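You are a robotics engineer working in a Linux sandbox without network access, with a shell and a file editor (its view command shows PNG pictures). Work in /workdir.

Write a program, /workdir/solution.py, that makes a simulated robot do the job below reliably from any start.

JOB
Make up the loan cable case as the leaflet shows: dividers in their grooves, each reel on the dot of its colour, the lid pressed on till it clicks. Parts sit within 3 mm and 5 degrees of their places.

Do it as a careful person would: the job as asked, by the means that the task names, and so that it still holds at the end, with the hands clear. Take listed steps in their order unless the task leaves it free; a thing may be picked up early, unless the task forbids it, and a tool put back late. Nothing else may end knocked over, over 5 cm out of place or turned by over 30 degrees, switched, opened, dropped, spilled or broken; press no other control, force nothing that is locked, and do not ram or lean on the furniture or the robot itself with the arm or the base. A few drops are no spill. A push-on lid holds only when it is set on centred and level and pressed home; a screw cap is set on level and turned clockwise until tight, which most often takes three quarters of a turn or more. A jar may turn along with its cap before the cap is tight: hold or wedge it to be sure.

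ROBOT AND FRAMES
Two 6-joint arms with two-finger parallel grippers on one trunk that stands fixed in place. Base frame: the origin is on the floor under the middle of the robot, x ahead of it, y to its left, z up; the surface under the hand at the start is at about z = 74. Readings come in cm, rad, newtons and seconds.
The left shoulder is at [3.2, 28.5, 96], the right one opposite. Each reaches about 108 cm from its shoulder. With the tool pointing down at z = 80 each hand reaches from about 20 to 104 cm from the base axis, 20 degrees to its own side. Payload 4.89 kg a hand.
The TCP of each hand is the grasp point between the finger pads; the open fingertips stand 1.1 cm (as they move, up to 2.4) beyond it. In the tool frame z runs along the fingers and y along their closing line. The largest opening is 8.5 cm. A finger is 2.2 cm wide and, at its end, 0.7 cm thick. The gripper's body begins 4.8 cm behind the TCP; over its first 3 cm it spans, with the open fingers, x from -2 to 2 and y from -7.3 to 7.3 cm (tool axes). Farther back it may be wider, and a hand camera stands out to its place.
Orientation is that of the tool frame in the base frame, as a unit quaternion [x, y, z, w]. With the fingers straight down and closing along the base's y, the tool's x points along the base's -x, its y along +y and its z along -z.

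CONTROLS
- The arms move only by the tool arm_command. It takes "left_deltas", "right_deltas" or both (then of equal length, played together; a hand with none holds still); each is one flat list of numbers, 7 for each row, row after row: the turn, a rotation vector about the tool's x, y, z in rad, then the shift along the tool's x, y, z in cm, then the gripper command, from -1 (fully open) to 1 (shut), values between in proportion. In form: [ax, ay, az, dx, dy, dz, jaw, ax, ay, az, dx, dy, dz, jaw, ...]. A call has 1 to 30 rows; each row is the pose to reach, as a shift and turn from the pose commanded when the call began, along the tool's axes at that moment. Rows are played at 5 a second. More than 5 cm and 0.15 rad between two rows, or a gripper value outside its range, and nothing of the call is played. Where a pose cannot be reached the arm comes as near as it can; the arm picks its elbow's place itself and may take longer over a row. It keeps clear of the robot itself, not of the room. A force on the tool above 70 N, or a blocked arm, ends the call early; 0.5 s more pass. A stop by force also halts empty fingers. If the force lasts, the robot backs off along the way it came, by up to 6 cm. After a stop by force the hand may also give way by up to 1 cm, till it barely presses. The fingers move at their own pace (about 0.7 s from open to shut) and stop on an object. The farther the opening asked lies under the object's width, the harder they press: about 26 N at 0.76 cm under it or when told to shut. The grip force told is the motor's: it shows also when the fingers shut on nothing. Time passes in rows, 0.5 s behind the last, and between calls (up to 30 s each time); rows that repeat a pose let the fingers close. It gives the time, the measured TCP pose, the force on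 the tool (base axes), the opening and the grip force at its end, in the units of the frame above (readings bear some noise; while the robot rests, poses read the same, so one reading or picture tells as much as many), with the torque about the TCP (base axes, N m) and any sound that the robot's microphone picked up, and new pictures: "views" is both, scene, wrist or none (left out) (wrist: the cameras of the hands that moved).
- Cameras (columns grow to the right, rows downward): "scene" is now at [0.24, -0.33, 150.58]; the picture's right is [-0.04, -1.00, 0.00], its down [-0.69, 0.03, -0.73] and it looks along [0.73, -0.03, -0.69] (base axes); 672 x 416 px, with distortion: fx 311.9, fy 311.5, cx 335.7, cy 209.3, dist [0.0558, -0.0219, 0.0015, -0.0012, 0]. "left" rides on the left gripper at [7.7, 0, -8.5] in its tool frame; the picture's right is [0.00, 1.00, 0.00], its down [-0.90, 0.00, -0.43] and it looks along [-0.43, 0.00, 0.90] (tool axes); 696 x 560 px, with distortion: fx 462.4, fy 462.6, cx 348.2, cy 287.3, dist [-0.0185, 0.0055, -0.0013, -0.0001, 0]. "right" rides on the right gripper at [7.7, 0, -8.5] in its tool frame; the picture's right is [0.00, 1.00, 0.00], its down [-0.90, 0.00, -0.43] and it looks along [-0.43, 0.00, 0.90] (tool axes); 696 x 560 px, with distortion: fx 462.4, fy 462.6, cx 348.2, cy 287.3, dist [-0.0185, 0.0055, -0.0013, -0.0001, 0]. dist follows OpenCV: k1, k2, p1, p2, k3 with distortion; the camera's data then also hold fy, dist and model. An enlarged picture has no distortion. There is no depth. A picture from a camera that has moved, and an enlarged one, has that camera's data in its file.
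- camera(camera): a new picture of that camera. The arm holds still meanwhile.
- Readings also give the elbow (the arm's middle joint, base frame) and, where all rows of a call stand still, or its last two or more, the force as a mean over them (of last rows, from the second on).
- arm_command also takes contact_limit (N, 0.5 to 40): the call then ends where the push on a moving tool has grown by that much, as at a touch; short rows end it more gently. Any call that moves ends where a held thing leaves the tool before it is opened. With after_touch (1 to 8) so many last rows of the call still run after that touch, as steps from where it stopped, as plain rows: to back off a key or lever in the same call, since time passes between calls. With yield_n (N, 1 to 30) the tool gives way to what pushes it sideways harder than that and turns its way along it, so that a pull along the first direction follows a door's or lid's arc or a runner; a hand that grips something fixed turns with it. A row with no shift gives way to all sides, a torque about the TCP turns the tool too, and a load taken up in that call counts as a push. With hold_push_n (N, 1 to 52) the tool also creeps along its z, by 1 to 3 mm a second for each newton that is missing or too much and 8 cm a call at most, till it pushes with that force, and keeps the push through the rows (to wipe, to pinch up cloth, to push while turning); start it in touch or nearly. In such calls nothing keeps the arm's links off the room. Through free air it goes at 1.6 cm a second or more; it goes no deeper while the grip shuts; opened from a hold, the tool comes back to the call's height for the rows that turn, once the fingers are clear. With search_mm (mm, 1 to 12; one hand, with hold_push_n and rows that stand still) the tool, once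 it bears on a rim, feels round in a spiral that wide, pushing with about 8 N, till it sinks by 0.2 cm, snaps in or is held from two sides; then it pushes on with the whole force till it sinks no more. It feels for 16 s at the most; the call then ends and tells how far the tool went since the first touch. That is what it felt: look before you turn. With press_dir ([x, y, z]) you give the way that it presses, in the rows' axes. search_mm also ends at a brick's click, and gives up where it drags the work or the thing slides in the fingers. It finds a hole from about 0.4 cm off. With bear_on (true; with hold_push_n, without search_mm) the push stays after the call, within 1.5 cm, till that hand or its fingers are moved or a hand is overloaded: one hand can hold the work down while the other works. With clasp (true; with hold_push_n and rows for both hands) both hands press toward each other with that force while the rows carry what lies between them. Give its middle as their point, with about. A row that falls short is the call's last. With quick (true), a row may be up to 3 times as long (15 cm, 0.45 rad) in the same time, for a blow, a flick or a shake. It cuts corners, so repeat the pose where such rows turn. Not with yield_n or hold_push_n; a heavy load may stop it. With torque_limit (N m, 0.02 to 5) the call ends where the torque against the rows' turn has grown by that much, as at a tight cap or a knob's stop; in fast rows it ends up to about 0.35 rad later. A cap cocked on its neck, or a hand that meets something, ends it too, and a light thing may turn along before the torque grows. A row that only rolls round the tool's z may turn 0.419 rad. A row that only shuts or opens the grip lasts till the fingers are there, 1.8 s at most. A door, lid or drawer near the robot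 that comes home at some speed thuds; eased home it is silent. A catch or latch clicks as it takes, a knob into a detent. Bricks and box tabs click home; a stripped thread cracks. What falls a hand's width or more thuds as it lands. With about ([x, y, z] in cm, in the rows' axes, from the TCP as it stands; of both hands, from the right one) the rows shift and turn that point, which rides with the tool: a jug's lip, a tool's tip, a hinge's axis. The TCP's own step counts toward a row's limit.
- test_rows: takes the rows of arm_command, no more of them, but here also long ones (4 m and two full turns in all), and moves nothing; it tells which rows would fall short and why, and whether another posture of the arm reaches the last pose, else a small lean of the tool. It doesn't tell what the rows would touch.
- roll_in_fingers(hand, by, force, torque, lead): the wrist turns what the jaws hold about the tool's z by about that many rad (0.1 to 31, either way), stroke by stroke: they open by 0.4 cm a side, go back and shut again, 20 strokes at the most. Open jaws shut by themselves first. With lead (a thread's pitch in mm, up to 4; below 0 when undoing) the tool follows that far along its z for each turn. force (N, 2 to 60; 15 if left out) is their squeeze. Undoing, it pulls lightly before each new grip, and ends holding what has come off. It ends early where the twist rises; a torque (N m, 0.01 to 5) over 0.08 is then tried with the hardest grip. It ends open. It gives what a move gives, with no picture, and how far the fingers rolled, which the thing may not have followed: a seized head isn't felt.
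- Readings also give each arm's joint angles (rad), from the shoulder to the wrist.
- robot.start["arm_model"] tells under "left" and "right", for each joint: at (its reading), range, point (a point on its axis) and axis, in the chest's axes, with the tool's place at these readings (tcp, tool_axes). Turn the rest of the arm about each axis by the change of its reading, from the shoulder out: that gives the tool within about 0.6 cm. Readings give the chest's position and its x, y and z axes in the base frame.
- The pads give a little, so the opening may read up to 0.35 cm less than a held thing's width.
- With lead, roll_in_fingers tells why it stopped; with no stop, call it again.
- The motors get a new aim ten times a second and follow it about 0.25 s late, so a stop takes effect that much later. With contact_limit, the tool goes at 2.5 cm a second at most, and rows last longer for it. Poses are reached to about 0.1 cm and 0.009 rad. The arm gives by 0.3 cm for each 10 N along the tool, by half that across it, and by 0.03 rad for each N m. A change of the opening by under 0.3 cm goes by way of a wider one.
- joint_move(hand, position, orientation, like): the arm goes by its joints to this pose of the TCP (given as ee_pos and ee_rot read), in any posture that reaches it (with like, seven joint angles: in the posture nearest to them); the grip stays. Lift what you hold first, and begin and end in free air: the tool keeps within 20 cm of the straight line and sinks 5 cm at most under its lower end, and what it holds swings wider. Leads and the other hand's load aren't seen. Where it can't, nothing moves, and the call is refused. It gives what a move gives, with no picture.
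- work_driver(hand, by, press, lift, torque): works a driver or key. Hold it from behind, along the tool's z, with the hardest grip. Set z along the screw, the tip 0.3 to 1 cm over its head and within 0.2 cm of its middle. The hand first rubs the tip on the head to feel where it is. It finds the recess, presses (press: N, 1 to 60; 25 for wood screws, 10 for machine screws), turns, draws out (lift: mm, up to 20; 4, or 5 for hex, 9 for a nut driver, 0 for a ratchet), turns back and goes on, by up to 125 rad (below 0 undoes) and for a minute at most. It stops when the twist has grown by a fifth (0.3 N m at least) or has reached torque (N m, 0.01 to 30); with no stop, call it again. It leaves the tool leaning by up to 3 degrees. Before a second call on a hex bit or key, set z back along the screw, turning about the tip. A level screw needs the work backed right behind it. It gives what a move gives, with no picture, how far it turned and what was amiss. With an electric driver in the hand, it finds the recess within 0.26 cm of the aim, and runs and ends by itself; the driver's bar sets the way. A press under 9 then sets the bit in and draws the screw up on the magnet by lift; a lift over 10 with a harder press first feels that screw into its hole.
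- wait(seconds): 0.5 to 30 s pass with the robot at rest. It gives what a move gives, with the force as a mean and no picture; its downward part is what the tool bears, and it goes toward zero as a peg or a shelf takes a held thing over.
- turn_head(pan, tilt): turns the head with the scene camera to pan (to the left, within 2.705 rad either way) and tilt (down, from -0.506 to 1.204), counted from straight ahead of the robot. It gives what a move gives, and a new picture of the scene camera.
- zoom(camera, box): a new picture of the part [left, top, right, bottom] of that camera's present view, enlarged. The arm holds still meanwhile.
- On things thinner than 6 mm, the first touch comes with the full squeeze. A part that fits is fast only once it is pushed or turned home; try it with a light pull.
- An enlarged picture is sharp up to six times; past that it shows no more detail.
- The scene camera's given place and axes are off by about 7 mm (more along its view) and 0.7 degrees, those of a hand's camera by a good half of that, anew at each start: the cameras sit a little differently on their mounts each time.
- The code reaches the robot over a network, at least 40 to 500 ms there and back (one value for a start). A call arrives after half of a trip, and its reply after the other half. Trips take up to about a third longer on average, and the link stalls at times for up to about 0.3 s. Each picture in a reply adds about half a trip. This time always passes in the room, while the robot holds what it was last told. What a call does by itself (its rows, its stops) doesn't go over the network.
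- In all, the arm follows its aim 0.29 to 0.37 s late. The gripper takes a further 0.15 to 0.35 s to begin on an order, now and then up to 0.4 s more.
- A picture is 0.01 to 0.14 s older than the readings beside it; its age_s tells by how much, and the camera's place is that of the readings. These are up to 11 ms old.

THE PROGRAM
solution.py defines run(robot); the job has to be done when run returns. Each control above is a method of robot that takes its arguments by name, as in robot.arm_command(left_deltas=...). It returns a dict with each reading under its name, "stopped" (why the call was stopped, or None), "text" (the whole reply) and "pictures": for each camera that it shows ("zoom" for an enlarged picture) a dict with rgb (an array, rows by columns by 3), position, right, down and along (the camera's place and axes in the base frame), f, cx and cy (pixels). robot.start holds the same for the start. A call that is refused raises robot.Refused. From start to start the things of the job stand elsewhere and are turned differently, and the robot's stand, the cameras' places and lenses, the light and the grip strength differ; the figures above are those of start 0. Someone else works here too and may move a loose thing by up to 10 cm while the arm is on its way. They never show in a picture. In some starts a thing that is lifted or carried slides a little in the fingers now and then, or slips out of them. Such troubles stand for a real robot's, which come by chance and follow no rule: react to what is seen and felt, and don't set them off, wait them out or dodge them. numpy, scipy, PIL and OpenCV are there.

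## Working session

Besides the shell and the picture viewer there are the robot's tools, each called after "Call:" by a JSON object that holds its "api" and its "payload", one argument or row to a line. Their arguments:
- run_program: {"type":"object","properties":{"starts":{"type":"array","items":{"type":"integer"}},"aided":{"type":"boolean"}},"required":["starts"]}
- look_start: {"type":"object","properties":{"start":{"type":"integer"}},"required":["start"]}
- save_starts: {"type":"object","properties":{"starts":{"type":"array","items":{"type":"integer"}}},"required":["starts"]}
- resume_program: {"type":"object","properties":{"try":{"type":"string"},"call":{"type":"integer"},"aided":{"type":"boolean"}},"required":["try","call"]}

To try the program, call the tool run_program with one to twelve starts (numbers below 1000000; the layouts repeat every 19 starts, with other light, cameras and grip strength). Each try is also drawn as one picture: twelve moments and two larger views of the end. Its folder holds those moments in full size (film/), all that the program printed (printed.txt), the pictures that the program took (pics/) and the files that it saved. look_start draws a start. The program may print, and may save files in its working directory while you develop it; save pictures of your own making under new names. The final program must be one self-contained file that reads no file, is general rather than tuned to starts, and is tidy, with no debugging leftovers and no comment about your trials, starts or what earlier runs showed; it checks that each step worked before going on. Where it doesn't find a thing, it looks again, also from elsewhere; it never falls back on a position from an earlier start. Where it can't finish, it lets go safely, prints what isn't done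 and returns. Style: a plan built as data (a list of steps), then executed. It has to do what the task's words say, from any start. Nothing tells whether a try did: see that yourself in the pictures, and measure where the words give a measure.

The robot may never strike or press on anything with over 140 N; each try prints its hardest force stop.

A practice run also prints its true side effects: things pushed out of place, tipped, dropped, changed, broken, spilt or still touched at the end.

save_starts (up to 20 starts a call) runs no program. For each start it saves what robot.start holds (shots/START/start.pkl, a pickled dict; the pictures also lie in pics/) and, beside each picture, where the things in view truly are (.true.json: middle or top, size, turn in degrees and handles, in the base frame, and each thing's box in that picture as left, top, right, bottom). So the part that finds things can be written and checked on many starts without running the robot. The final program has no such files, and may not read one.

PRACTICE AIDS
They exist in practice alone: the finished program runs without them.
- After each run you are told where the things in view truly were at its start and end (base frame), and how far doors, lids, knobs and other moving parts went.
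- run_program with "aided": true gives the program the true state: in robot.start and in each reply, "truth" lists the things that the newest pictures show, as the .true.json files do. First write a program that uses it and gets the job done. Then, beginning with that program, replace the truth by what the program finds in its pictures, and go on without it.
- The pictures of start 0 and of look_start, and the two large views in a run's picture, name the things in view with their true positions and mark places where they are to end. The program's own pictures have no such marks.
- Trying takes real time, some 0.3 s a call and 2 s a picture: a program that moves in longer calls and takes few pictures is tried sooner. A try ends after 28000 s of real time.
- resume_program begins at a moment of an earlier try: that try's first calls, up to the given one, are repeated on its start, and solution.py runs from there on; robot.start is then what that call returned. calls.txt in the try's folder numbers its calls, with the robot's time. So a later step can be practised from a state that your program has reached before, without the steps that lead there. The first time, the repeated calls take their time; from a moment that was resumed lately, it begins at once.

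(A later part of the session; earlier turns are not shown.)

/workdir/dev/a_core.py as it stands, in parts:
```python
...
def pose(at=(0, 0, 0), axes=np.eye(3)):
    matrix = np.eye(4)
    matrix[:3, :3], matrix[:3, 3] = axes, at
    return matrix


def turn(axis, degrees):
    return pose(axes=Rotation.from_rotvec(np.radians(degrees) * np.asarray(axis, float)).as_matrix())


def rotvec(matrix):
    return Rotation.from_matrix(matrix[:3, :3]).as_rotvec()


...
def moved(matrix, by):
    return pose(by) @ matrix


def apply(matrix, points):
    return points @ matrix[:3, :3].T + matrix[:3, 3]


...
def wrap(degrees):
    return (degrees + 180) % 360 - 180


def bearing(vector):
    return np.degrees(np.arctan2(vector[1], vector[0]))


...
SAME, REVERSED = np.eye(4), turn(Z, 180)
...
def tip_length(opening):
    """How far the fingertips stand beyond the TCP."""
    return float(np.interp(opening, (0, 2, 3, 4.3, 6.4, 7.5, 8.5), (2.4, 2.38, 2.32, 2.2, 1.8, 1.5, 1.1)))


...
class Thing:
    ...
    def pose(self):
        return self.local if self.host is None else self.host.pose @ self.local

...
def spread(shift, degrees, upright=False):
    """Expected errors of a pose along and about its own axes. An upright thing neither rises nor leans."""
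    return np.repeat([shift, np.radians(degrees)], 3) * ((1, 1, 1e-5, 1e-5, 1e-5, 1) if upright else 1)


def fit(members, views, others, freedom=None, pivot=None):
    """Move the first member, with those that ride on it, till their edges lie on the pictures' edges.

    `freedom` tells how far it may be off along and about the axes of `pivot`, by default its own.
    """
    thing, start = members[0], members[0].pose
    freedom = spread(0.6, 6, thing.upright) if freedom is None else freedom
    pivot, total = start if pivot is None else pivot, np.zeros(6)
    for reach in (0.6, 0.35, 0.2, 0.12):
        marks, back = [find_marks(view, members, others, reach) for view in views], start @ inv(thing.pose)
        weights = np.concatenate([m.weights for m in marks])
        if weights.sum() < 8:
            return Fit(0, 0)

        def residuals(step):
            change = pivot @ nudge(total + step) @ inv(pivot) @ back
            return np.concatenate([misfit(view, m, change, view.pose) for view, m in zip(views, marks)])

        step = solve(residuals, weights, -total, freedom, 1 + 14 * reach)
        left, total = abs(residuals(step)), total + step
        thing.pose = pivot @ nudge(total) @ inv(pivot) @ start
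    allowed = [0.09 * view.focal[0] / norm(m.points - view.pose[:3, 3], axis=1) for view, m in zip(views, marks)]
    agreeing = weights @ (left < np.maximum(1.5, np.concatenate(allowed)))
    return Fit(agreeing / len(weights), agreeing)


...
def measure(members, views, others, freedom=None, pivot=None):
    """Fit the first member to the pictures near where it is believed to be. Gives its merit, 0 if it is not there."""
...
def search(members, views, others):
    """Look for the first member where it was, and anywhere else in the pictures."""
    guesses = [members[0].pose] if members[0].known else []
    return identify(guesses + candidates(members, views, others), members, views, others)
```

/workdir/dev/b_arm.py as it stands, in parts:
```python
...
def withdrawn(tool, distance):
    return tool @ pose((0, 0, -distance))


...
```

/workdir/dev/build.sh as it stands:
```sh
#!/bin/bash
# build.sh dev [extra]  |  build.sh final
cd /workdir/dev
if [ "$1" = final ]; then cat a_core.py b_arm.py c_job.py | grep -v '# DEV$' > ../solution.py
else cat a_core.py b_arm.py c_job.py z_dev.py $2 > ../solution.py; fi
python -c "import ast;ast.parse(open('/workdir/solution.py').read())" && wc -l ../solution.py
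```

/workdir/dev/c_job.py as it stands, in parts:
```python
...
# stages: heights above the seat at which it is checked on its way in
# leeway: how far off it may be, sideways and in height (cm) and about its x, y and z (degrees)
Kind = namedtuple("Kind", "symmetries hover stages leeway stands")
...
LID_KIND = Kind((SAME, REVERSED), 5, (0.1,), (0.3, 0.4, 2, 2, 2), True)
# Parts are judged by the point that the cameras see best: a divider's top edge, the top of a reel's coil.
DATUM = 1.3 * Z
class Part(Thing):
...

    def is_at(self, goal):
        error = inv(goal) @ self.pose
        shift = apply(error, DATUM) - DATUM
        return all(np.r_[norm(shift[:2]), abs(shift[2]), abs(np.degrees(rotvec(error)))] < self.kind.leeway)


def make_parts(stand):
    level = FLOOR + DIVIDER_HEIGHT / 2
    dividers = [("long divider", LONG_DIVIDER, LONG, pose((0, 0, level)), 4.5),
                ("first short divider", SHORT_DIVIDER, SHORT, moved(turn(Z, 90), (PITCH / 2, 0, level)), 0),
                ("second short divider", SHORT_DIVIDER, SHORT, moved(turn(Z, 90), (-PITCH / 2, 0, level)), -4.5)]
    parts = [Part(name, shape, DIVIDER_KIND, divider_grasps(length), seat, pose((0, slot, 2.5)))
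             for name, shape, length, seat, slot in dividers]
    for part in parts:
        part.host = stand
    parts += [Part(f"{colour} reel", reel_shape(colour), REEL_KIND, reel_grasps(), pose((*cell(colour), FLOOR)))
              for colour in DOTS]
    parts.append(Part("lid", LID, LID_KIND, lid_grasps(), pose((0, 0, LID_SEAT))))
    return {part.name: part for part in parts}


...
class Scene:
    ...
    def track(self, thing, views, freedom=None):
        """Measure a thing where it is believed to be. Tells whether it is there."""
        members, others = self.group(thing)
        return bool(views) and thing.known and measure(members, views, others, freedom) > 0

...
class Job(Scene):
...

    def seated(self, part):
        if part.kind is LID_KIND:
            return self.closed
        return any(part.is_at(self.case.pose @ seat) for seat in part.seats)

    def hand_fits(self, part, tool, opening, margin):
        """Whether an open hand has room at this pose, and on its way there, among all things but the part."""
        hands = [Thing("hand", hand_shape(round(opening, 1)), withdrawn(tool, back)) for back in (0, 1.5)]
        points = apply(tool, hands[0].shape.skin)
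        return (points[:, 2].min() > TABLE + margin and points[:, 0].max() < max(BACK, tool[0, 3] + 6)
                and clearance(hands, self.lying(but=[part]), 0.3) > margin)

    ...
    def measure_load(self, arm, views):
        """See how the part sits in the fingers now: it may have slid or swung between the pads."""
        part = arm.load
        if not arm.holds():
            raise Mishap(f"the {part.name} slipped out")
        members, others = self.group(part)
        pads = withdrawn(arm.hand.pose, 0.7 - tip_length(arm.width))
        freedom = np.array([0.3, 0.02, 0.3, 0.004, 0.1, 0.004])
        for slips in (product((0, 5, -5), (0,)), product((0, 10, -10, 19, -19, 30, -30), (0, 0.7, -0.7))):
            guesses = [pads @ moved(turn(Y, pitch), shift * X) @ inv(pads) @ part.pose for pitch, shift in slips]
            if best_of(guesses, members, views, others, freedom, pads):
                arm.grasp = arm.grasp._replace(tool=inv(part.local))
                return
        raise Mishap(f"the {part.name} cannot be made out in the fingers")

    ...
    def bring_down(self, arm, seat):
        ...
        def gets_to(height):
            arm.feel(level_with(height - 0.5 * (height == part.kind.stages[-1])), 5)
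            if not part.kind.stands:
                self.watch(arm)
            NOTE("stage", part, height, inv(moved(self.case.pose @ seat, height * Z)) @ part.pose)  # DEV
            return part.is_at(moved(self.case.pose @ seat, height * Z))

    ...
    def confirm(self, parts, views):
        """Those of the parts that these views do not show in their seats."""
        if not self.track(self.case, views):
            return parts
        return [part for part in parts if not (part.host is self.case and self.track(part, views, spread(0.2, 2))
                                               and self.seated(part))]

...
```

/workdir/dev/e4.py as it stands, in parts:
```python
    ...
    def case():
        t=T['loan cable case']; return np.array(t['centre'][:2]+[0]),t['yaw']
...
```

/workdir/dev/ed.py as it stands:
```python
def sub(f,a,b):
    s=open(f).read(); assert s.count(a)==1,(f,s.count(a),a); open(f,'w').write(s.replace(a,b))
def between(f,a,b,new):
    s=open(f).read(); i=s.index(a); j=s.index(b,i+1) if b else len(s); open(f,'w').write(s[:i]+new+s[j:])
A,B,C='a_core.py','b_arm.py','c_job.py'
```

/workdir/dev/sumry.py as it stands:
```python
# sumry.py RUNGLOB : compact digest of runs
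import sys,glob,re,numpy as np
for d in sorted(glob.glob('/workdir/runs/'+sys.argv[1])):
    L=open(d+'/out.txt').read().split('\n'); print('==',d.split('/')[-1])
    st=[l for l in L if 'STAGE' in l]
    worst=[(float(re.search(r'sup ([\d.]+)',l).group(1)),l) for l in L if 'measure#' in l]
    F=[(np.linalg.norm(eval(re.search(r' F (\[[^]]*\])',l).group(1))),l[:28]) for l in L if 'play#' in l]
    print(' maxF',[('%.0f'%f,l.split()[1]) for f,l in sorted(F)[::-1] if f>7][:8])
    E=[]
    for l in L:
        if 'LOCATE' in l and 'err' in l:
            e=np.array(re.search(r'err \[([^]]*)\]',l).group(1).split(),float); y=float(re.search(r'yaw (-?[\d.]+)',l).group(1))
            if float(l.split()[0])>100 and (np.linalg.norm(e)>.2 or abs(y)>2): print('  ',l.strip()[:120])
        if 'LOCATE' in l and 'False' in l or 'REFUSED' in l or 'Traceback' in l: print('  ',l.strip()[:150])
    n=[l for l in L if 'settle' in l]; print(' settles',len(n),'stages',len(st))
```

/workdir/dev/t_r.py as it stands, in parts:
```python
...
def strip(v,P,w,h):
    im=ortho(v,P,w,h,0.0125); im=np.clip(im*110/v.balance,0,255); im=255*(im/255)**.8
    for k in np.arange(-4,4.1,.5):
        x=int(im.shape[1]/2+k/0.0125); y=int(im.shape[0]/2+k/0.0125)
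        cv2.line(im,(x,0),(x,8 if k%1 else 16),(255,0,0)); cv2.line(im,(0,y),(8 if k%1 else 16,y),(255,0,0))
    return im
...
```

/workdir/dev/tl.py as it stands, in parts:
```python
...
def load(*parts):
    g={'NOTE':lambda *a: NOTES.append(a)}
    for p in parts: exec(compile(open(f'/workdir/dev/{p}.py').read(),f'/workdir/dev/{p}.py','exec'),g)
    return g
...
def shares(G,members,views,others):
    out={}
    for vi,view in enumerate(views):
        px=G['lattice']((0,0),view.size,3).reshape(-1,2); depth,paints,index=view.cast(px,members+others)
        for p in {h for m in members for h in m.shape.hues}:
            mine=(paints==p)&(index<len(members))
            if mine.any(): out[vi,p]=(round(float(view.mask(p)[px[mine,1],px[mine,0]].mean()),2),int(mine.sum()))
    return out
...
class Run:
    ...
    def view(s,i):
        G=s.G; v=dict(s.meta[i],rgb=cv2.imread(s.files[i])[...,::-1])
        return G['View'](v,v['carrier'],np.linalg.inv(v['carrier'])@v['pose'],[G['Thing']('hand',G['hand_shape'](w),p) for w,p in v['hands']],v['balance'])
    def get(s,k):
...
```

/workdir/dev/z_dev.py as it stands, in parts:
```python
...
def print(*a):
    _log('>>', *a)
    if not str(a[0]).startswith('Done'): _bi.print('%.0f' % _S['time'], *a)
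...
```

View /workdir/pics/d.png

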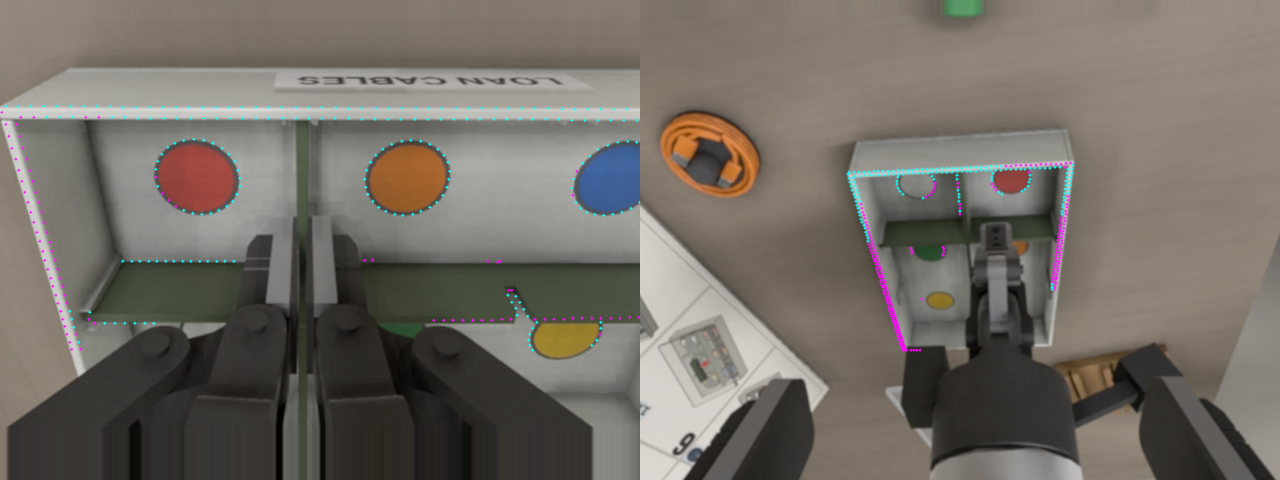

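```bash
cd /workdir/dev && cat > t_marg.py <<'E'
import sys,glob,re,numpy as np,pickle
from collections import defaultdict
S=defaultdict(list)
for d in sorted(sum([glob.glob('/workdir/runs/'+a) for a in sys.argv[1:]],[])):
    for l in open(d+'/out.txt'):
        m=re.search(r'measure#(\d+) (.*?) sup ([\d.]+) n (\d+) share ([\d.]+) bal [\d.]+ \[([^]]*)\] err \[([^]]*)\] yaw (-?[\d.]+)',l)
        if m and float(l.split()[0])>30:
            e=np.linalg.norm(np.array(m[7].split(),float))
            if e<.35 and abs(float(m[8]))<4:
                n=m[2].split()[-1] if 'white' not in m[2] else 'white'
                S[n].append((float(m[3]),int(m[4]),float(m[5]),d[-11:].strip('/s')+'#'+m[1]))
for n,v in S.items():
    print(n,len(v))
    print('  sup',[(x[0],x[3]) for x in sorted(v)[:7]])
    print('  n',[(x[1],x[3]) for x in sorted(v,key=lambda x:x[1])[:5]])
    print('  sum',[(round(x[0]+x[2],2),x[3]) for x in sorted(v,key=lambda x:x[0]+x[2])[:6]])
E
python t_marg.py '014_*' '013_start[049]' '012*'; grep -h calibrate ../runs/014*/out.txt
```

```text
lid 98
  sup [(0.68, '014_start18#223'), (0.83, '013_start0#214'), (0.86, '014_start14#210'), (0.89, '014_start14#209'), (0.91, '014_start18#224'), (0.91, '014_start14#47'), (0.91, '014_start14#44')]
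  n [(189, '014_start18#223'), (225, '014_start14#210'), (232, '013_start9#201'), (233, '013_start9#202'), (233, '013_start9#203')]
  sum [(1.64, '014_start18#223'), (1.79, '013_start0#214'), (1.83, '014_start14#209'), (1.83, '014_start14#210'), (1.83, '014_start16#297'), (1.85, '014_start14#44')]
case 274
  sup [(0.6, '014_start16#94'), (0.6, '014_start16#106'), (0.64, '014_start16#136'), (0.64, '014_start16#240'), (0.65, '014_start16#82'), (0.66, '014_start16#160'), (0.67, '014_start16#102')]
  n [(220, '014_start12#206'), (228, '012_start5#8'), (240, '013_start0#216'), (292, '014_start17#217'), (329, '014_start16#298')]
  sum [(1.38, '013_start4#203'), (1.41, '014_start18#159'), (1.44, '014_start16#106'), (1.45, '014_start16#94'), (1.45, '014_start17#171'), (1.46, '013_start4#229')]
stand 56
  sup [(0.65, '014_start18#1'), (0.67, '014_start17#1'), (0.68, '013_start4#1'), (0.68, '014_start15#1'), (0.68, '014_start16#1'), (0.7, '014_start12#1'), (0.7, '013_start9#1')]
  n [(846, '014_start18#1'), (879, '014_start14#90'), (886, '014_start16#122'), (924, '014_start17#1'), (931, '013_start4#1')]
  sum [(1.28, '014_start18#1'), (1.29, '014_start15#1'), (1.35, '014_start17#1'), (1.37, '014_start18#0'), (1.37, '014_start18#3'), (1.41, '014_start15#0')]
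white 132
  sup [(0.8, '013_start4#17'), (0.85, '013_start9#106'), (0.85, '013_start4#12'), (0.85, '013_start4#7'), (0.85, '013_start4#9'), (0.85, '013_start4#11'), (0.87, '014_start12#107')]
  n [(191, '013_start4#107'), (191, '014_start15#106'), (192, '013_start9#104'), (192, '014_start18#107'), (193, '013_start0#108')]
  sum [(1.64, '013_start4#17'), (1.66, '013_start4#12'), (1.68, '013_start4#7'), (1.68, '013_start4#9'), (1.68, '013_start4#11'), (1.68, '013_start9#106')]
reel 607
  sup [(0.69, '014_start16#277'), (0.69, '014_start16#278'), (0.7, '014_start16#276'), (0.7, '014_start16#41'), (0.71, '014_start16#36'), (0.72, '014_start16#38'), (0.73, '014_start16#275')]
  n [(133, '014_start17#195'), (147, '014_start16#212'), (149, '013_start9#177'), (153, '014_start12#183'), (158, '014_start14#188')]
  sum [(1.49, '014_start16#41'), (1.52, '014_start16#36'), (1.53, '014_start16#38'), (1.54, '013_start9#23'), (1.54, '014_start18#32'), (1.54, '014_start18#34')]
divider 397
  sup [(0.51, '013_start0#197'), (0.54, '013_start9#186'), (0.65, '013_start4#209'), (0.69, '013_start9#195'), (0.77, '014_start14#89'), (0.77, '014_start16#177'), (0.78, '014_start16#141')]
  n [(88, '013_start0#81'), (90, '013_start0#79'), (90, '014_start16#172'), (91, '013_start0#80'), (91, '014_start14#85')]
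  sum [(1.02, '013_start0#197'), (1.04, '013_start9#186'), (1.26, '013_start4#209'), (1.37, '013_start9#195'), (1.51, '014_start16#177'), (1.53, '013_start0#206')]
  25.4   calibrate left 0.9965457685664939 [ 0.13 -0.08  0.11]
  62.9   calibrate right 0.9624183006535948 [0.01 0.29 0.29]
  21.6   calibrate left 0.9967532467532467 [-0.18  0.09  0.59]
  56.0   calibrate right 1.0 [ 0.16  0.04 -0.57]
  25.3   calibrate left 0.9945443587488286 [-0.31  0.1  -1.08]
  62.7   calibrate right 0.993485342019544 [ 0.34 -0.04  0.15]
  26.6   calibrate left 0.9524617996604414 [ 0.25 -0.15 -0.71]
  67.5   calibrate right 0.9756493506493507 [-0.22  0.23  0.02]
  28.2   calibrate left 0.9965811965811966 [-0.14  0.41 -0.85]
  69.3   calibrate right 0.9951298701298701 [ 0.03  0.08 -0.99]
  26.4   calibrate left 1.0 [0.27 0.56 0.28]
  65.3   calibrate right 0.9626623376623377 [ 0.18  0.02 -0.14]
```

```bash
cd /workdir/dev && cat > /tmp/e.py <<'E'
from ed import *
sub(A,'''    allowed = [0.09 * view.focal[0] /''','''    slack = 0.13 if thing.upright else 0.09
    allowed = [slack * view.focal[0] /''')
between(C,'''# leeway: how far''','''# Parts are judged''','''# leeway: how far off it may be along its x, y and z (cm) and about them (degrees)
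Kind = namedtuple("Kind", "symmetries hover stages leeway stands")
DIVIDER_KIND = Kind((SAME, REVERSED), 1.3, (2.6, 0), (0.6, 0.32, 0.4, 15, 2, 2.5), False)
REEL_KIND = Kind((SAME,), 1.3, (0,), (0.23, 0.23, 0.4, 7, 7, 3.3), True)
LID_KIND = Kind((SAME, REVERSED), 5, (0.1,), (0.3, 0.3, 0.4, 2, 2, 2), True)
''')
between(C,'''        shift = apply(error, DATUM) - DATUM''','''def make_parts''','''        shares = np.r_[apply(error, DATUM) - DATUM, np.degrees(rotvec(error))] / self.kind.leeway
        return norm(shares[:2]) < 1 and abs(shares).max() < 1


''')
sub(C,'''        pads = withdrawn(arm.hand.pose, 0.7 - tip_length(arm.width))
        freedom = np.array([0.3, 0.02, 0.3, 0.004, 0.1, 0.004])
''','''        axis = part.local[:3, 2]
        pads = withdrawn(arm.hand.pose, 0.7 - tip_length(arm.width)) @ turn(Y, bearing(axis[[2, 0]]))
        freedom = np.array([0.3, 0.02, 0.3, 0.004, 0.1, 0.1 if part.kind is REEL_KIND else 0.004])
''')
sub(C,'it may have slid or swung between the pads."""','it may have slid or swung between the pads, or rolled if round."""')
sub(C,'''        return [part for part in parts if not (part.host is self.case and self.track(part, views, spread(0.2, 2))
                                               and self.seated(part))]''','''        freedom = spread(0.2, 2) * (1, 1, 1, 1, 1, 2.5)
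        return [part for part in parts
                if not (part.host is self.case and self.track(part, views, freedom) and self.seated(part))]''')
E
PYTHONPATH=. python /tmp/e.py && cat > t_spin.py <<'E'
# in-hand spin measurement with the wider freedom, against truth
from tl import *
G=load('a_core'); globals().update(G)
for d in sorted(glob.glob('/workdir/runs/014_*')):
    R=Run(G,d); out=[]; last=None
    for k,r in enumerate(R.recs):
        n=r['members'][0]['name']
        if r['kind']!='measure' or 'reel' not in n or r['pivot'] is None or r['time']==last: continue
        last=r['time']; members,views,others,r=R.get(k); m=members[0]
        ax=(inv(r['pivot'])@m.pose)[:3,2]
        T={t['name']:t for t in r['truth']}[n.replace(' ',' cable ')]
        y0=wrap(bearing(m.pose[:,0])-T['yaw'])
        ok=measure(members,views,others,np.array([.3,.02,.3,.004,.1,.1]),r['pivot']@turn(Y,bearing(ax[[2,0]])))
        out.append('%s %.1f>%.1f'%(n[0],y0,wrap(bearing(m.pose[:,0])-T['yaw'])))
    print(d[-7:],' | '.join(out))
E
python t_spin.py
```

```text
start12 w 0.5>-2.4 | g -1.2>0.4 | y 1.5>0.5 | r 1.8>1.0 | o 0.9>1.0 | b 1.0>0.3
start14 w -1.5>-3.0 | g 0.5>-0.7 | y 1.4>0.1 | r -0.4>-0.2 | o 1.4>1.4 | b -0.7>-2.2
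start15 w -0.3>-2.3 | g 0.1>-0.1 | y 1.1>0.1 | r 0.2>-0.7 | o 0.1>-0.9 | b 1.2>-1.4
start16 w 0.6>0.6 | g 1.2>0.4 | g 0.7>0.6 | y 1.3>3.2 | r 0.8>0.3 | o 2.0>2.7 | b 0.8>1.9
start17 w -0.2>-2.7 | g -0.6>-0.4 | y -0.1>0.2 | r 0.3>-0.5 | o 0.5>-0.9 | b -0.6>-0.0
start18 w -0.2>-2.0 | g -0.4>-0.8 | y 4.8>2.0 | r -0.4>-1.5 | r 0.7>0.1 | o -1.4>0.6 | b -0.3>-0.7 | r 0.1>-0.2
```

```bash
cd /workdir/dev && cat > /tmp/e.py <<'E'
from ed import *
sub(C,'''        axis = part.local[:3, 2]
        pads = withdrawn(arm.hand.pose, 0.7 - tip_length(arm.width)) @ turn(Y, bearing(axis[[2, 0]]))
        freedom = np.array([0.3, 0.02, 0.3, 0.004, 0.1, 0.1 if part.kind is REEL_KIND else 0.004])
''','''        pads = withdrawn(arm.hand.pose, 0.7 - tip_length(arm.width))
        freedom = np.array([0.3, 0.02, 0.3, 0.004, 0.1, 0.004])
''')
sub(C,'it may have slid or swung between the pads, or rolled if round."""','it may have slid or swung between the pads."""')
between(C,'''    def is_at(self, goal):''','''def make_parts''','''    def off(self, goal):
        """How far the part is from a pose, as a share of its leeway."""
        error = inv(goal) @ self.pose
        shares = np.r_[apply(error, DATUM) - DATUM, np.degrees(rotvec(error))] / self.kind.leeway
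        return max(norm(shares[:2]), *abs(shares))


''')
between(C,'''    def seated(self, part):''','''    def hand_fits''','''    def seated(self, part, share=1.0):
        if part.kind is LID_KIND:
            return self.closed
        return min(part.off(self.case.pose @ seat) for seat in part.seats) < share

''')
sub(C,'return part.is_at(moved(self.case.pose @ seat, height * Z))','return part.off(moved(self.case.pose @ seat, height * Z)) < 1')
sub(C,'and self.seated(part))]','and self.seated(part, 0.72))]')
sub(C,'"""Those of the parts that these views do not show in their seats."""','"""Those of the parts that need a closer look, since these views do not show them well within their seats."""')
E
PYTHONPATH=. python /tmp/e.py && ./build.sh dev
```

```text
1614 ../solution.py
```

Call:
{"api": "run_program", "payload": {
  "starts": [19,20,21,22,23,24,25,26,27,28,29,30],
  "aided": true
}}

```text
start 19: the program ran to its end; ended at 785 s after 441 calls; force stops 0; side effects: none; picture: runs/015_start19/film.png
truly, at the start (base frame, cm): loan cable case middle [84.4, -0.9, 75.8], turned -102.0 degrees; yellow cable reel middle [71.0, -36.0, 75.4], turned -165.0 degrees; green cable reel middle [81.5, -21.0, 75.4], turned -50.0 degrees; white cable reel middle [70.7, -20.1, 75.4], turned 60.0 degrees; blue cable reel middle [91.9, -32.5, 75.4], turned 148.0 degrees; orange cable reel middle [95.9, -20.4, 75.4], turned -127.0 degrees; red cable reel middle [80.1, -35.8, 75.4], turned -27.0 degrees; long divider middle [78.0, 23.9, 76.5], turned -65.0 degrees; short divider middle [69.8, 20.2, 76.5], turned -65.0 degrees; short divider middle [73.9, 22.0, 76.5], turned -65.0 degrees; clear case lid middle [93.0, 23.7, 75.3], turned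 -101.0 degrees; divider stand middle [73.9, 22.0, 75.0], turned -65.0 degrees
truly, at the end (base frame, cm): loan cable case middle [84.4, -0.9, 75.8], turned -103.0 degrees; yellow cable reel middle [89.0, 4.9, 75.8], turned -103.0 degrees; green cable reel middle [87.6, -1.6, 75.8], turned -103.0 degrees; white cable reel middle [86.2, -8.1, 75.8], turned -103.0 degrees; blue cable reel middle [82.5, 6.2, 75.8], turned -101.0 degrees; orange cable reel middle [81.1, -0.2, 75.8], turned -104.0 degrees; red cable reel middle [79.7, -6.7, 75.8], turned -104.0 degrees; long divider middle [84.4, -0.9, 75.7], turned -103.0 degrees; short divider middle [85.1, 2.3, 75.7], turned -13.0 degrees; short divider middle [83.6, -4.2, 75.7], turned -13.0 degrees; clear case lid middle [84.4, -0.9, 78.2], turned -103.0 degrees; divider stand middle [74.0, 22.1, 75.0], turned -65.0 degrees
358 Trying again: the green reel is no longer where it was.
490 Trying again: the right arm stopped short: stopped in row 14 (right hand): the held thing left the tool; the commanded pose is now the measured one.
END t=785 calls=441 pics=118 cpu=53

start 20: the program ran to its end; ended at 756 s after 392 calls; force stops 0; side effects: none; picture: runs/015_start20/film.png
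truly, at the start (base frame, cm): loan cable case middle [84.1, -0.8, 75.8], turned -105.0 degrees; yellow cable reel middle [68.7, -32.2, 75.4], turned -144.0 degrees; green cable reel middle [81.7, -18.8, 75.4], turned -40.0 degrees; white cable reel middle [71.7, -22.5, 75.4], turned 68.0 degrees; blue cable reel middle [94.7, -33.0, 75.4], turned 121.0 degrees; orange cable reel middle [93.0, -18.6, 75.4], turned -128.0 degrees; red cable reel middle [84.2, -29.4, 75.4], turned -48.0 degrees; long divider middle [79.7, 28.4, 76.5], turned -100.0 degrees; short divider middle [70.8, 29.9, 76.5], turned -100.0 degrees; short divider middle [75.3, 29.1, 76.5], turned -100.0 degrees; clear case lid middle [97.5, 23.3, 75.3], turned -90.0 degrees; divider stand middle [75.3, 29.1, 75.0], turned -100.0 degrees
truly, at the end (base frame, cm): loan cable case middle [84.1, -0.9, 75.8], turned -105.0 degrees; yellow cable reel middle [89.2, 4.6, 75.8], turned -107.0 degrees; green cable reel middle [87.3, -1.7, 75.8], turned -106.0 degrees; white cable reel middle [85.6, -8.3, 75.8], turned -105.0 degrees; blue cable reel middle [82.7, 6.5, 75.8], turned -105.0 degrees; orange cable reel middle [81.0, 0.0, 75.8], turned -105.0 degrees; red cable reel middle [79.2, -6.4, 75.8], turned -106.0 degrees; long divider middle [84.1, -0.9, 75.7], turned 75.0 degrees; short divider middle [85.0, 2.3, 75.7], turned 165.0 degrees; short divider middle [83.2, -4.1, 75.7], turned 165.0 degrees; clear case lid middle [84.1, -0.9, 78.2], turned -105.0 degrees; divider stand middle [74.9, 29.2, 75.0], turned -101.0 degrees
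387 Trying again: the green reel is no longer where it was.
END t=756 calls=392 pics=104 cpu=48

start 21: the program ran to its end; ended at 822 s after 449 calls; force stops 0; side effects: none; picture: runs/015_start21/film.png
truly, at the start (base frame, cm): loan cable case middle [82.2, -0.8, 75.8], turned -81.0 degrees; yellow cable reel middle [69.6, -33.6, 75.4], turned -163.0 degrees; green cable reel middle [81.6, -20.3, 75.4], turned -53.0 degrees; white cable reel middle [70.3, -20.7, 75.4], turned 47.0 degrees; blue cable reel middle [102.2, -28.3, 75.4], turned 140.0 degrees; orange cable reel middle [90.8, -23.8, 75.4], turned -107.0 degrees; red cable reel middle [87.4, -32.7, 75.4], turned -12.0 degrees; long divider middle [77.7, 26.0, 76.5], turned -112.0 degrees; short divider middle [69.4, 29.3, 76.5], turned -112.0 degrees; short divider middle [73.5, 27.6, 76.5], turned -112.0 degrees; clear case lid middle [91.1, 25.1, 75.3], turned -92.0 degrees; divider stand middle [73.5, 27.6, 75.0], turned -112.0 degrees
truly, at the end (base frame, cm): loan cable case middle [82.2, -0.9, 75.8], turned -82.0 degrees; yellow cable reel middle [84.6, 6.2, 75.8], turned -82.0 degrees; green cable reel middle [85.5, -0.4, 75.8], turned -82.0 degrees; white cable reel middle [86.4, -7.0, 75.8], turned -81.0 degrees; blue cable reel middle [78.0, 5.3, 75.8], turned -82.0 degrees; orange cable reel middle [79.1, -1.4, 75.8], turned -82.0 degrees; red cable reel middle [79.8, -7.8, 75.8], turned -82.0 degrees; long divider middle [82.2, -0.9, 75.7], turned 98.0 degrees; short divider middle [81.7, 2.4, 75.7], turned -172.0 degrees; short divider middle [82.6, -4.1, 75.7], turned 8.0 degrees; clear case lid middle [82.2, -0.9, 78.2], turned -82.0 degrees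; divider stand middle [73.7, 27.6, 75.0], turned -112.0 degrees
131 Trying again: the left arm stopped short: stopped in row 18 (left hand): the held thing left the tool; the commanded pose is now the measured one.
363 Trying again: the white reel is no longer where it was.
459 Trying again: the right arm stopped short: stopped in row 8 (right hand): the held thing left the tool; the commanded pose is now the measured one.
END t=822 calls=449 pics=118 cpu=55

start 22: the program ran to its end; ended at 758 s after 386 calls; force stops 0; side effects: none; picture: runs/015_start22/film.png
truly, at the start (base frame, cm): loan cable case middle [80.0, -0.8, 75.8], turned -109.0 degrees; yellow cable reel middle [68.9, -30.7, 75.4], turned -127.0 degrees; green cable reel middle [81.6, -20.3, 75.4], turned -54.0 degrees; white cable reel middle [71.2, -19.3, 75.4], turned 49.0 degrees; blue cable reel middle [91.5, -33.5, 75.4], turned 136.0 degrees; orange cable reel middle [91.3, -23.7, 75.4], turned -152.0 degrees; red cable reel middle [79.9, -35.6, 75.4], turned -48.0 degrees; long divider middle [75.6, 23.5, 76.5], turned -91.0 degrees; short divider middle [66.6, 23.6, 76.5], turned -91.0 degrees; short divider middle [71.1, 23.6, 76.5], turned -91.0 degrees; clear case lid middle [91.4, 29.4, 75.3], turned -127.0 degrees; divider stand middle [71.1, 23.6, 75.0], turned -91.0 degrees
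truly, at the end (base frame, cm): loan cable case middle [80.1, -0.9, 75.8], turned -109.0 degrees; yellow cable reel middle [85.4, 4.4, 75.8], turned -109.0 degrees; green cable reel middle [83.2, -2.0, 75.8], turned -109.0 degrees; white cable reel middle [81.1, -8.2, 75.8], turned -109.0 degrees; blue cable reel middle [79.1, 6.5, 75.8], turned -109.0 degrees; orange cable reel middle [77.0, 0.1, 75.8], turned -110.0 degrees; red cable reel middle [74.8, -6.1, 75.8], turned -109.0 degrees; long divider middle [80.1, -0.9, 75.7], turned -109.0 degrees; short divider middle [81.1, 2.2, 75.7], turned -19.0 degrees; short divider middle [79.0, -4.0, 75.7], turned -18.0 degrees; clear case lid middle [80.1, -0.9, 78.2], turned -109.0 degrees; divider stand middle [71.1, 23.6, 75.0], turned -91.0 degrees
496 Trying again: the red reel is no longer where it was.
END t=758 calls=386 pics=104 cpu=46

start 23: the program ran to its end; ended at 812 s after 373 calls; force stops 0; side effects: none; picture: runs/015_start23/film.png
truly, at the start (base frame, cm): loan cable case middle [80.7, 2.5, 75.8], turned -81.0 degrees; yellow cable reel middle [71.2, -34.7, 75.4], turned -161.0 degrees; green cable reel middle [81.4, -19.1, 75.4], turned -49.0 degrees; white cable reel middle [69.1, -21.9, 75.4], turned 67.0 degrees; blue cable reel middle [91.5, -31.0, 75.4], turned 133.0 degrees; orange cable reel middle [92.4, -16.4, 75.4], turned -154.0 degrees; red cable reel middle [80.8, -34.9, 75.4], turned -39.0 degrees; long divider middle [77.5, 29.3, 76.5], turned -102.0 degrees; short divider middle [68.7, 31.1, 76.5], turned -102.0 degrees; short divider middle [73.1, 30.2, 76.5], turned -102.0 degrees; clear case lid middle [98.5, 27.5, 75.3], turned -80.0 degrees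; divider stand middle [73.1, 30.2, 75.0], turned -102.0 degrees
truly, at the end (base frame, cm): loan cable case middle [80.6, 2.8, 75.8], turned -80.0 degrees; yellow cable reel middle [82.9, 10.0, 75.8], turned -82.0 degrees; green cable reel middle [83.9, 3.3, 75.8], turned -81.0 degrees; white cable reel middle [85.0, -3.1, 75.8], turned -80.0 degrees; blue cable reel middle [76.3, 8.9, 75.8], turned -81.0 degrees; orange cable reel middle [77.3, 2.3, 75.8], turned -81.0 degrees; red cable reel middle [78.5, -4.2, 75.8], turned -81.0 degrees; long divider middle [80.6, 2.8, 75.7], turned 100.0 degrees; short divider middle [80.0, 6.1, 75.7], turned -170.0 degrees; short divider middle [81.2, -0.5, 75.7], turned -170.0 degrees; clear case lid middle [80.6, 2.8, 78.2], turned -80.0 degrees; divider stand middle [73.4, 30.1, 75.0], turned -101.0 degrees
END t=812 calls=373 pics=99 cpu=48

start 24: the program ran to its end; ended at 920 s after 512 calls; force stops 0; side effects: none; picture: runs/015_start24/film.png
truly, at the start (base frame, cm): loan cable case middle [83.9, -0.5, 75.8], turned -64.0 degrees; yellow cable reel middle [70.9, -31.2, 75.4], turned -142.0 degrees; green cable reel middle [81.8, -18.3, 75.4], turned -61.0 degrees; white cable reel middle [68.7, -19.6, 75.4], turned 66.0 degrees; blue cable reel middle [95.5, -33.2, 75.4], turned 127.0 degrees; orange cable reel middle [96.5, -17.6, 75.4], turned -93.0 degrees; red cable reel middle [83.9, -32.6, 75.4], turned -47.0 degrees; long divider middle [76.5, 24.7, 76.5], turned -84.0 degrees; short divider middle [67.5, 23.8, 76.5], turned -84.0 degrees; short divider middle [72.0, 24.2, 76.5], turned -84.0 degrees; clear case lid middle [90.1, 25.9, 75.3], turned -101.0 degrees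; divider stand middle [72.0, 24.2, 75.0], turned -84.0 degrees
truly, at the end (base frame, cm): loan cable case middle [83.8, -0.5, 75.8], turned -64.0 degrees; yellow cable reel middle [83.8, 6.9, 75.8], turned -66.0 degrees; green cable reel middle [86.8, 0.9, 75.8], turned -64.0 degrees; white cable reel middle [89.7, -5.0, 75.8], turned -64.0 degrees; blue cable reel middle [77.9, 4.1, 75.8], turned -66.0 degrees; orange cable reel middle [81.0, -1.9, 75.8], turned -65.0 degrees; red cable reel middle [83.8, -7.9, 75.8], turned -64.0 degrees; long divider middle [83.8, -0.5, 75.7], turned -64.0 degrees; short divider middle [82.3, 2.5, 75.7], turned 26.0 degrees; short divider middle [85.3, -3.4, 75.7], turned -154.0 degrees; clear case lid middle [83.8, -0.5, 78.2], turned -64.0 degrees; divider stand middle [72.2, 24.2, 75.0], turned -84.0 degrees
183 Trying again: the left arm stopped short: stopped in row 8 (left hand): the held thing left the tool; the commanded pose is now the measured one.
263 Trying again: the right arm stopped short: stopped in row 11 (right hand): the held thing left the tool; the commanded pose is now the measured one.
568 Trying again: the right arm stopped short: stopped in row 13 (right hand): the held thing left the tool; the commanded pose is now the measured one.
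END t=920 calls=512 pics=131 cpu=58

start 25: the program ran to its end; ended at 916 s after 441 calls; force stops 0; side effects: none; picture: runs/015_start25/film.png
truly, at the start (base frame, cm): loan cable case middle [86.0, -1.0, 75.8], turned -118.0 degrees; yellow cable reel middle [71.3, -34.7, 75.4], turned -121.0 degrees; green cable reel middle [81.5, -21.0, 75.4], turned -50.0 degrees; white cable reel middle [70.6, -24.6, 75.4], turned 75.0 degrees; blue cable reel middle [101.8, -27.6, 75.4], turned 145.0 degrees; orange cable reel middle [91.2, -24.2, 75.4], turned -140.0 degrees; red cable reel middle [84.8, -34.3, 75.4], turned -22.0 degrees; long divider middle [77.6, 24.8, 76.5], turned -64.0 degrees; short divider middle [69.5, 20.9, 76.5], turned -64.0 degrees; short divider middle [73.5, 22.9, 76.5], turned -64.0 degrees; clear case lid middle [93.8, 23.6, 75.3], turned -94.0 degrees; divider stand middle [73.5, 22.9, 75.0], turned -64.0 degrees
truly, at the end (base frame, cm): loan cable case middle [85.8, -1.0, 75.8], turned -118.0 degrees; yellow cable reel middle [91.9, 3.4, 75.8], turned -117.0 degrees; green cable reel middle [88.8, -2.5, 75.8], turned -118.0 degrees; white cable reel middle [85.7, -8.4, 75.8], turned -117.0 degrees; blue cable reel middle [85.9, 6.5, 75.8], turned -119.0 degrees; orange cable reel middle [82.8, 0.6, 75.8], turned -121.0 degrees; red cable reel middle [79.9, -5.2, 75.8], turned -116.0 degrees; long divider middle [85.8, -1.0, 75.7], turned 62.0 degrees; short divider middle [87.3, 2.0, 75.7], turned -28.0 degrees; short divider middle [84.3, -3.9, 75.7], turned -28.0 degrees; clear case lid middle [85.8, -1.0, 78.2], turned -118.0 degrees; divider stand middle [73.5, 22.9, 75.0], turned -64.0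 degrees
745 Trying again: the right arm stopped short: stopped in row 9 (right hand): the held thing left the tool; the commanded pose is now the measured one.
END t=916 calls=441 pics=113 cpu=52

start 26: the program ran to its end; ended at 820 s after 434 calls; force stops 0; side effects: none; picture: runs/015_start26/film.png
truly, at the start (base frame, cm): loan cable case middle [81.6, 1.2, 75.8], turned -97.0 degrees; yellow cable reel middle [68.8, -32.9, 75.4], turned -137.0 degrees; green cable reel middle [81.8, -20.3, 75.4], turned -56.0 degrees; white cable reel middle [69.0, -18.3, 75.4], turned 33.0 degrees; blue cable reel middle [93.3, -33.7, 75.4], turned 140.0 degrees; orange cable reel middle [92.0, -18.1, 75.4], turned -123.0 degrees; red cable reel middle [79.3, -29.8, 75.4], turned -26.0 degrees; long divider middle [80.4, 28.5, 76.5], turned -98.0 degrees; short divider middle [71.5, 29.8, 76.5], turned -98.0 degrees; short divider middle [75.9, 29.1, 76.5], turned -98.0 degrees; clear case lid middle [94.1, 25.6, 75.3], turned -95.0 degrees; divider stand middle [75.9, 29.1, 75.0], turned -98.0 degrees
truly, at the end (base frame, cm): loan cable case middle [81.8, 0.6, 75.8], turned -98.0 degrees; yellow cable reel middle [86.0, 6.7, 75.8], turned -100.0 degrees; green cable reel middle [85.2, 0.0, 75.8], turned -98.0 degrees; white cable reel middle [84.1, -6.4, 75.8], turned -98.0 degrees; blue cable reel middle [79.2, 7.6, 75.8], turned -97.0 degrees; orange cable reel middle [78.6, 0.9, 75.8], turned -98.0 degrees; red cable reel middle [77.5, -5.6, 75.8], turned -98.0 degrees; long divider middle [81.8, 0.5, 75.7], turned 82.0 degrees; short divider middle [82.3, 3.8, 75.7], turned 172.0 degrees; short divider middle [81.3, -2.7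, 75.7], turned 172.0 degrees; clear case lid middle [81.8, 0.6, 78.2], turned -98.0 degrees; divider stand middle [76.0, 29.1, 75.0], turned -99.0 degrees
END t=820 calls=434 pics=113 cpu=51

start 27: the program ran to its end; ended at 846 s after 434 calls; force stops 0; side effects: none; picture: runs/015_start27/film.png
truly, at the start (base frame, cm): loan cable case middle [79.4, -1.7, 75.8], turned -127.0 degrees; yellow cable reel middle [71.8, -34.7, 75.4], turned -135.0 degrees; green cable reel middle [81.5, -21.0, 75.4], turned -50.0 degrees; white cable reel middle [71.2, -22.8, 75.4], turned 28.0 degrees; blue cable reel middle [103.1, -24.7, 75.4], turned 137.0 degrees; orange cable reel middle [92.1, -24.5, 75.4], turned -134.0 degrees; red cable reel middle [81.8, -31.8, 75.4], turned -23.0 degrees; long divider middle [76.8, 29.9, 76.5], turned -93.0 degrees; short divider middle [67.8, 30.3, 76.5], turned -93.0 degrees; short divider middle [72.3, 30.1, 76.5], turned -93.0 degrees; clear case lid middle [89.3, 31.3, 75.3], turned -96.0 degrees; divider stand middle [72.3, 30.1, 75.0], turned -93.0 degrees
truly, at the end (base frame, cm): loan cable case middle [79.5, -1.8, 75.8], turned -127.0 degrees; yellow cable reel middle [86.2, 1.6, 75.8], turned -126.0 degrees; green cable reel middle [82.1, -3.7, 75.8], turned -128.0 degrees; white cable reel middle [78.1, -9.0, 75.8], turned -128.0 degrees; blue cable reel middle [80.8, 5.4, 75.8], turned -128.0 degrees; orange cable reel middle [76.8, 0.2, 75.8], turned -128.0 degrees; red cable reel middle [72.9, -5.1, 75.8], turned -128.0 degrees; long divider middle [79.5, -1.8, 75.7], turned -127.0 degrees; short divider middle [81.5, 0.9, 75.7], turned 143.0 degrees; short divider middle [77.5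, -4.5, 75.7], turned 143.0 degrees; clear case lid middle [79.5, -1.8, 78.2], turned -127.0 degrees; divider stand middle [72.3, 30.1, 75.0], turned -93.0 degrees
401 Trying again: the right arm stopped short: stopped in row 2 (right hand): the held thing left the tool; the commanded pose is now the measured one.
647 Trying again: the orange reel is no longer where it was.
END t=846 calls=434 pics=114 cpu=51

start 28: the program ran to its end; ended at 822 s after 421 calls; force stops 0; side effects: none; picture: runs/015_start28/film.png
truly, at the start (base frame, cm): loan cable case middle [77.0, -0.5, 75.8], turned -89.0 degrees; yellow cable reel middle [68.4, -33.1, 75.4], turned -158.0 degrees; green cable reel middle [81.3, -21.2, 75.4], turned -26.0 degrees; white cable reel middle [69.4, -18.5, 75.4], turned 71.0 degrees; blue cable reel middle [98.1, -31.9, 75.4], turned 129.0 degrees; orange cable reel middle [92.9, -16.8, 75.4], turned -136.0 degrees; red cable reel middle [82.7, -32.3, 75.4], turned -63.0 degrees; long divider middle [78.5, 23.4, 76.5], turned -114.0 degrees; short divider middle [70.2, 27.1, 76.5], turned -114.0 degrees; short divider middle [74.4, 25.2, 76.5], turned -114.0 degrees; clear case lid middle [93.1, 22.3, 75.3], turned -95.0 degrees; divider stand middle [74.4, 25.2, 75.0], turned -114.0 degrees
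truly, at the end (base frame, cm): loan cable case middle [77.1, -0.4, 75.8], turned -89.0 degrees; yellow cable reel middle [80.3, 6.4, 75.8], turned -90.0 degrees; green cable reel middle [80.5, -0.4, 75.8], turned -90.0 degrees; white cable reel middle [80.5, -6.9, 75.8], turned -90.0 degrees; blue cable reel middle [73.7, 6.2, 75.8], turned -87.0 degrees; orange cable reel middle [73.7, -0.4, 75.8], turned -90.0 degrees; red cable reel middle [73.9, -7.2, 75.8], turned -90.0 degrees; long divider middle [77.1, -0.4, 75.7], turned 91.0 degrees; short divider middle [77.1, 2.9, 75.7], turned -179.0 degrees; short divider middle [77.2, -3.7, 75.7], turned -179.0 degrees; clear case lid middle [77.1, -0.4, 78.2], turned -89.0 degrees; divider stand middle [74.8, 25.0, 75.0], turned -113.0 degrees
704 The blue reel caught on its way in; lifting it again.
END t=822 calls=421 pics=110 cpu=49

start 29: the program ran to its end; ended at 863 s after 420 calls; force stops 0; side effects: none; picture: runs/015_start29/film.png
truly, at the start (base frame, cm): loan cable case middle [79.0, -1.7, 75.8], turned -79.0 degrees; yellow cable reel middle [70.4, -33.2, 75.4], turned -169.0 degrees; green cable reel middle [81.8, -20.4, 75.4], turned -23.0 degrees; white cable reel middle [69.9, -19.9, 75.4], turned 73.0 degrees; blue cable reel middle [99.0, -32.5, 75.4], turned 121.0 degrees; orange cable reel middle [94.2, -7.8, 75.4], turned -96.0 degrees; red cable reel middle [85.1, -29.7, 75.4], turned -68.0 degrees; long divider middle [75.6, 20.9, 76.5], turned -110.0 degrees; short divider middle [67.1, 24.0, 76.5], turned -110.0 degrees; short divider middle [71.3, 22.4, 76.5], turned -110.0 degrees; clear case lid middle [91.8, 26.2, 75.3], turned -70.0 degrees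; divider stand middle [71.3, 22.4, 75.0], turned -110.0 degrees
truly, at the end (base frame, cm): loan cable case middle [79.0, -1.7, 75.8], turned -80.0 degrees; yellow cable reel middle [81.1, 5.4, 75.8], turned -81.0 degrees; green cable reel middle [82.3, -1.2, 75.8], turned -81.0 degrees; white cable reel middle [83.5, -7.6, 75.8], turned -79.0 degrees; blue cable reel middle [74.6, 4.3, 75.8], turned -79.0 degrees; orange cable reel middle [75.7, -2.2, 75.8], turned -81.0 degrees; red cable reel middle [76.9, -8.8, 75.8], turned -80.0 degrees; long divider middle [79.0, -1.7, 75.7], turned 100.0 degrees; short divider middle [78.4, 1.6, 75.7], turned -170.0 degrees; short divider middle [79.6, -5.0, 75.7], turned -170.0 degrees; clear case lid middle [79.0, -1.7, 78.2], turned -80.0 degrees; divider stand middle [71.5, 22.4, 75.0], turned -110.0 degrees
463 Trying again: the yellow reel is no longer where it was.
END t=862 calls=420 pics=113 cpu=51

start 30: the program ran to its end; ended at 721 s after 388 calls; force stops 0; side effects: none; picture: runs/015_start30/film.png
truly, at the start (base frame, cm): loan cable case middle [85.1, 1.6, 75.8], turned -122.0 degrees; yellow cable reel middle [69.6, -34.2, 75.4], turned -149.0 degrees; green cable reel middle [81.8, -19.5, 75.4], turned -45.0 degrees; white cable reel middle [70.5, -23.5, 75.4], turned 66.0 degrees; blue cable reel middle [93.3, -35.1, 75.4], turned 128.0 degrees; orange cable reel middle [93.0, -23.0, 75.4], turned -157.0 degrees; red cable reel middle [82.4, -33.4, 75.4], turned -54.0 degrees; long divider middle [79.2, 28.8, 76.5], turned -74.0 degrees; short divider middle [70.6, 26.2, 76.5], turned -74.0 degrees; short divider middle [74.9, 27.5, 76.5], turned -74.0 degrees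; clear case lid middle [92.6, 29.8, 75.3], turned -85.0 degrees; divider stand middle [74.9, 27.5, 75.0], turned -74.0 degrees
truly, at the end (base frame, cm): loan cable case middle [85.0, 1.6, 75.8], turned -122.0 degrees; yellow cable reel middle [91.4, 5.5, 75.8], turned -122.0 degrees; green cable reel middle [87.9, -0.2, 75.8], turned -123.0 degrees; white cable reel middle [84.3, -5.8, 75.8], turned -121.0 degrees; blue cable reel middle [85.8, 8.9, 75.8], turned -123.0 degrees; orange cable reel middle [82.3, 3.3, 75.8], turned -123.0 degrees; red cable reel middle [78.7, -2.3, 75.8], turned -123.0 degrees; long divider middle [85.0, 1.5, 75.7], turned 58.0 degrees; short divider middle [86.8, 4.4, 75.7], turned 148.0 degrees; short divider middle [83.2, -1.2, 75.7], turned -32.0 degrees; clear case lid middle [85.0, 1.6, 78.2], turned -122.0 degrees; divider stand middle [75.0, 27.6, 75.0], turned -72.0 degrees
482 Trying again: the red reel is no longer where it was.
END t=721 calls=388 pics=104 cpu=46
```

```bash
cd /workdir/dev && python sumry.py '015_*' | grep -v "settles"
```

```text
== 015_start19
 maxF [('23', 'play#436'), ('18', 'play#435'), ('13', 'play#434'), ('9', 'play#433')]
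== 015_start20
 maxF [('25', 'play#387'), ('21', 'play#386'), ('19', 'play#385'), ('15', 'play#384'), ('10', 'play#383')]
== 015_start21
 maxF [('21', 'play#444'), ('19', 'play#443'), ('14', 'play#442'), ('9', 'play#441')]
== 015_start22
 maxF [('24', 'play#381'), ('19', 'play#380'), ('15', 'play#379'), ('11', 'play#378')]
== 015_start23
 maxF [('22', 'play#368'), ('18', 'play#367'), ('14', 'play#366'), ('10', 'play#365')]
== 015_start24
 maxF [('24', 'play#507'), ('22', 'play#506'), ('16', 'play#505'), ('12', 'play#504'), ('9', 'play#503')]
   201.9   LOCATE first short divider True err [-0.04 -0.03  0.21] yaw -0.2 tilt 94.1/90
   217.9   LOCATE first short divider True err [-0.06  0.01  0.22] yaw -0.3 tilt 93.9/90
== 015_start25
 maxF [('26', 'play#436'), ('22', 'play#435'), ('19', 'play#434'), ('17', 'play#432'), ('16', 'play#433'), ('12', 'play#431'), ('9', 'play#430')]
== 015_start26
 maxF [('23', 'play#429'), ('20', 'play#428'), ('15', 'play#427'), ('12', 'play#426')]
== 015_start27
 maxF [('20', 'play#429'), ('17', 'play#428'), ('15', 'play#427'), ('9', 'play#426')]
== 015_start28
 maxF [('24', 'play#416'), ('19', 'play#415'), ('15', 'play#414'), ('11', 'play#413')]
== 015_start29
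 maxF [('20', 'play#415'), ('16', 'play#414'), ('13', 'play#413'), ('7', 'play#412')]
== 015_start30
 maxF [('22', 'play#383'), ('20', 'play#381'), ('19', 'play#382'), ('15', 'play#380'), ('11', 'play#379')]
```

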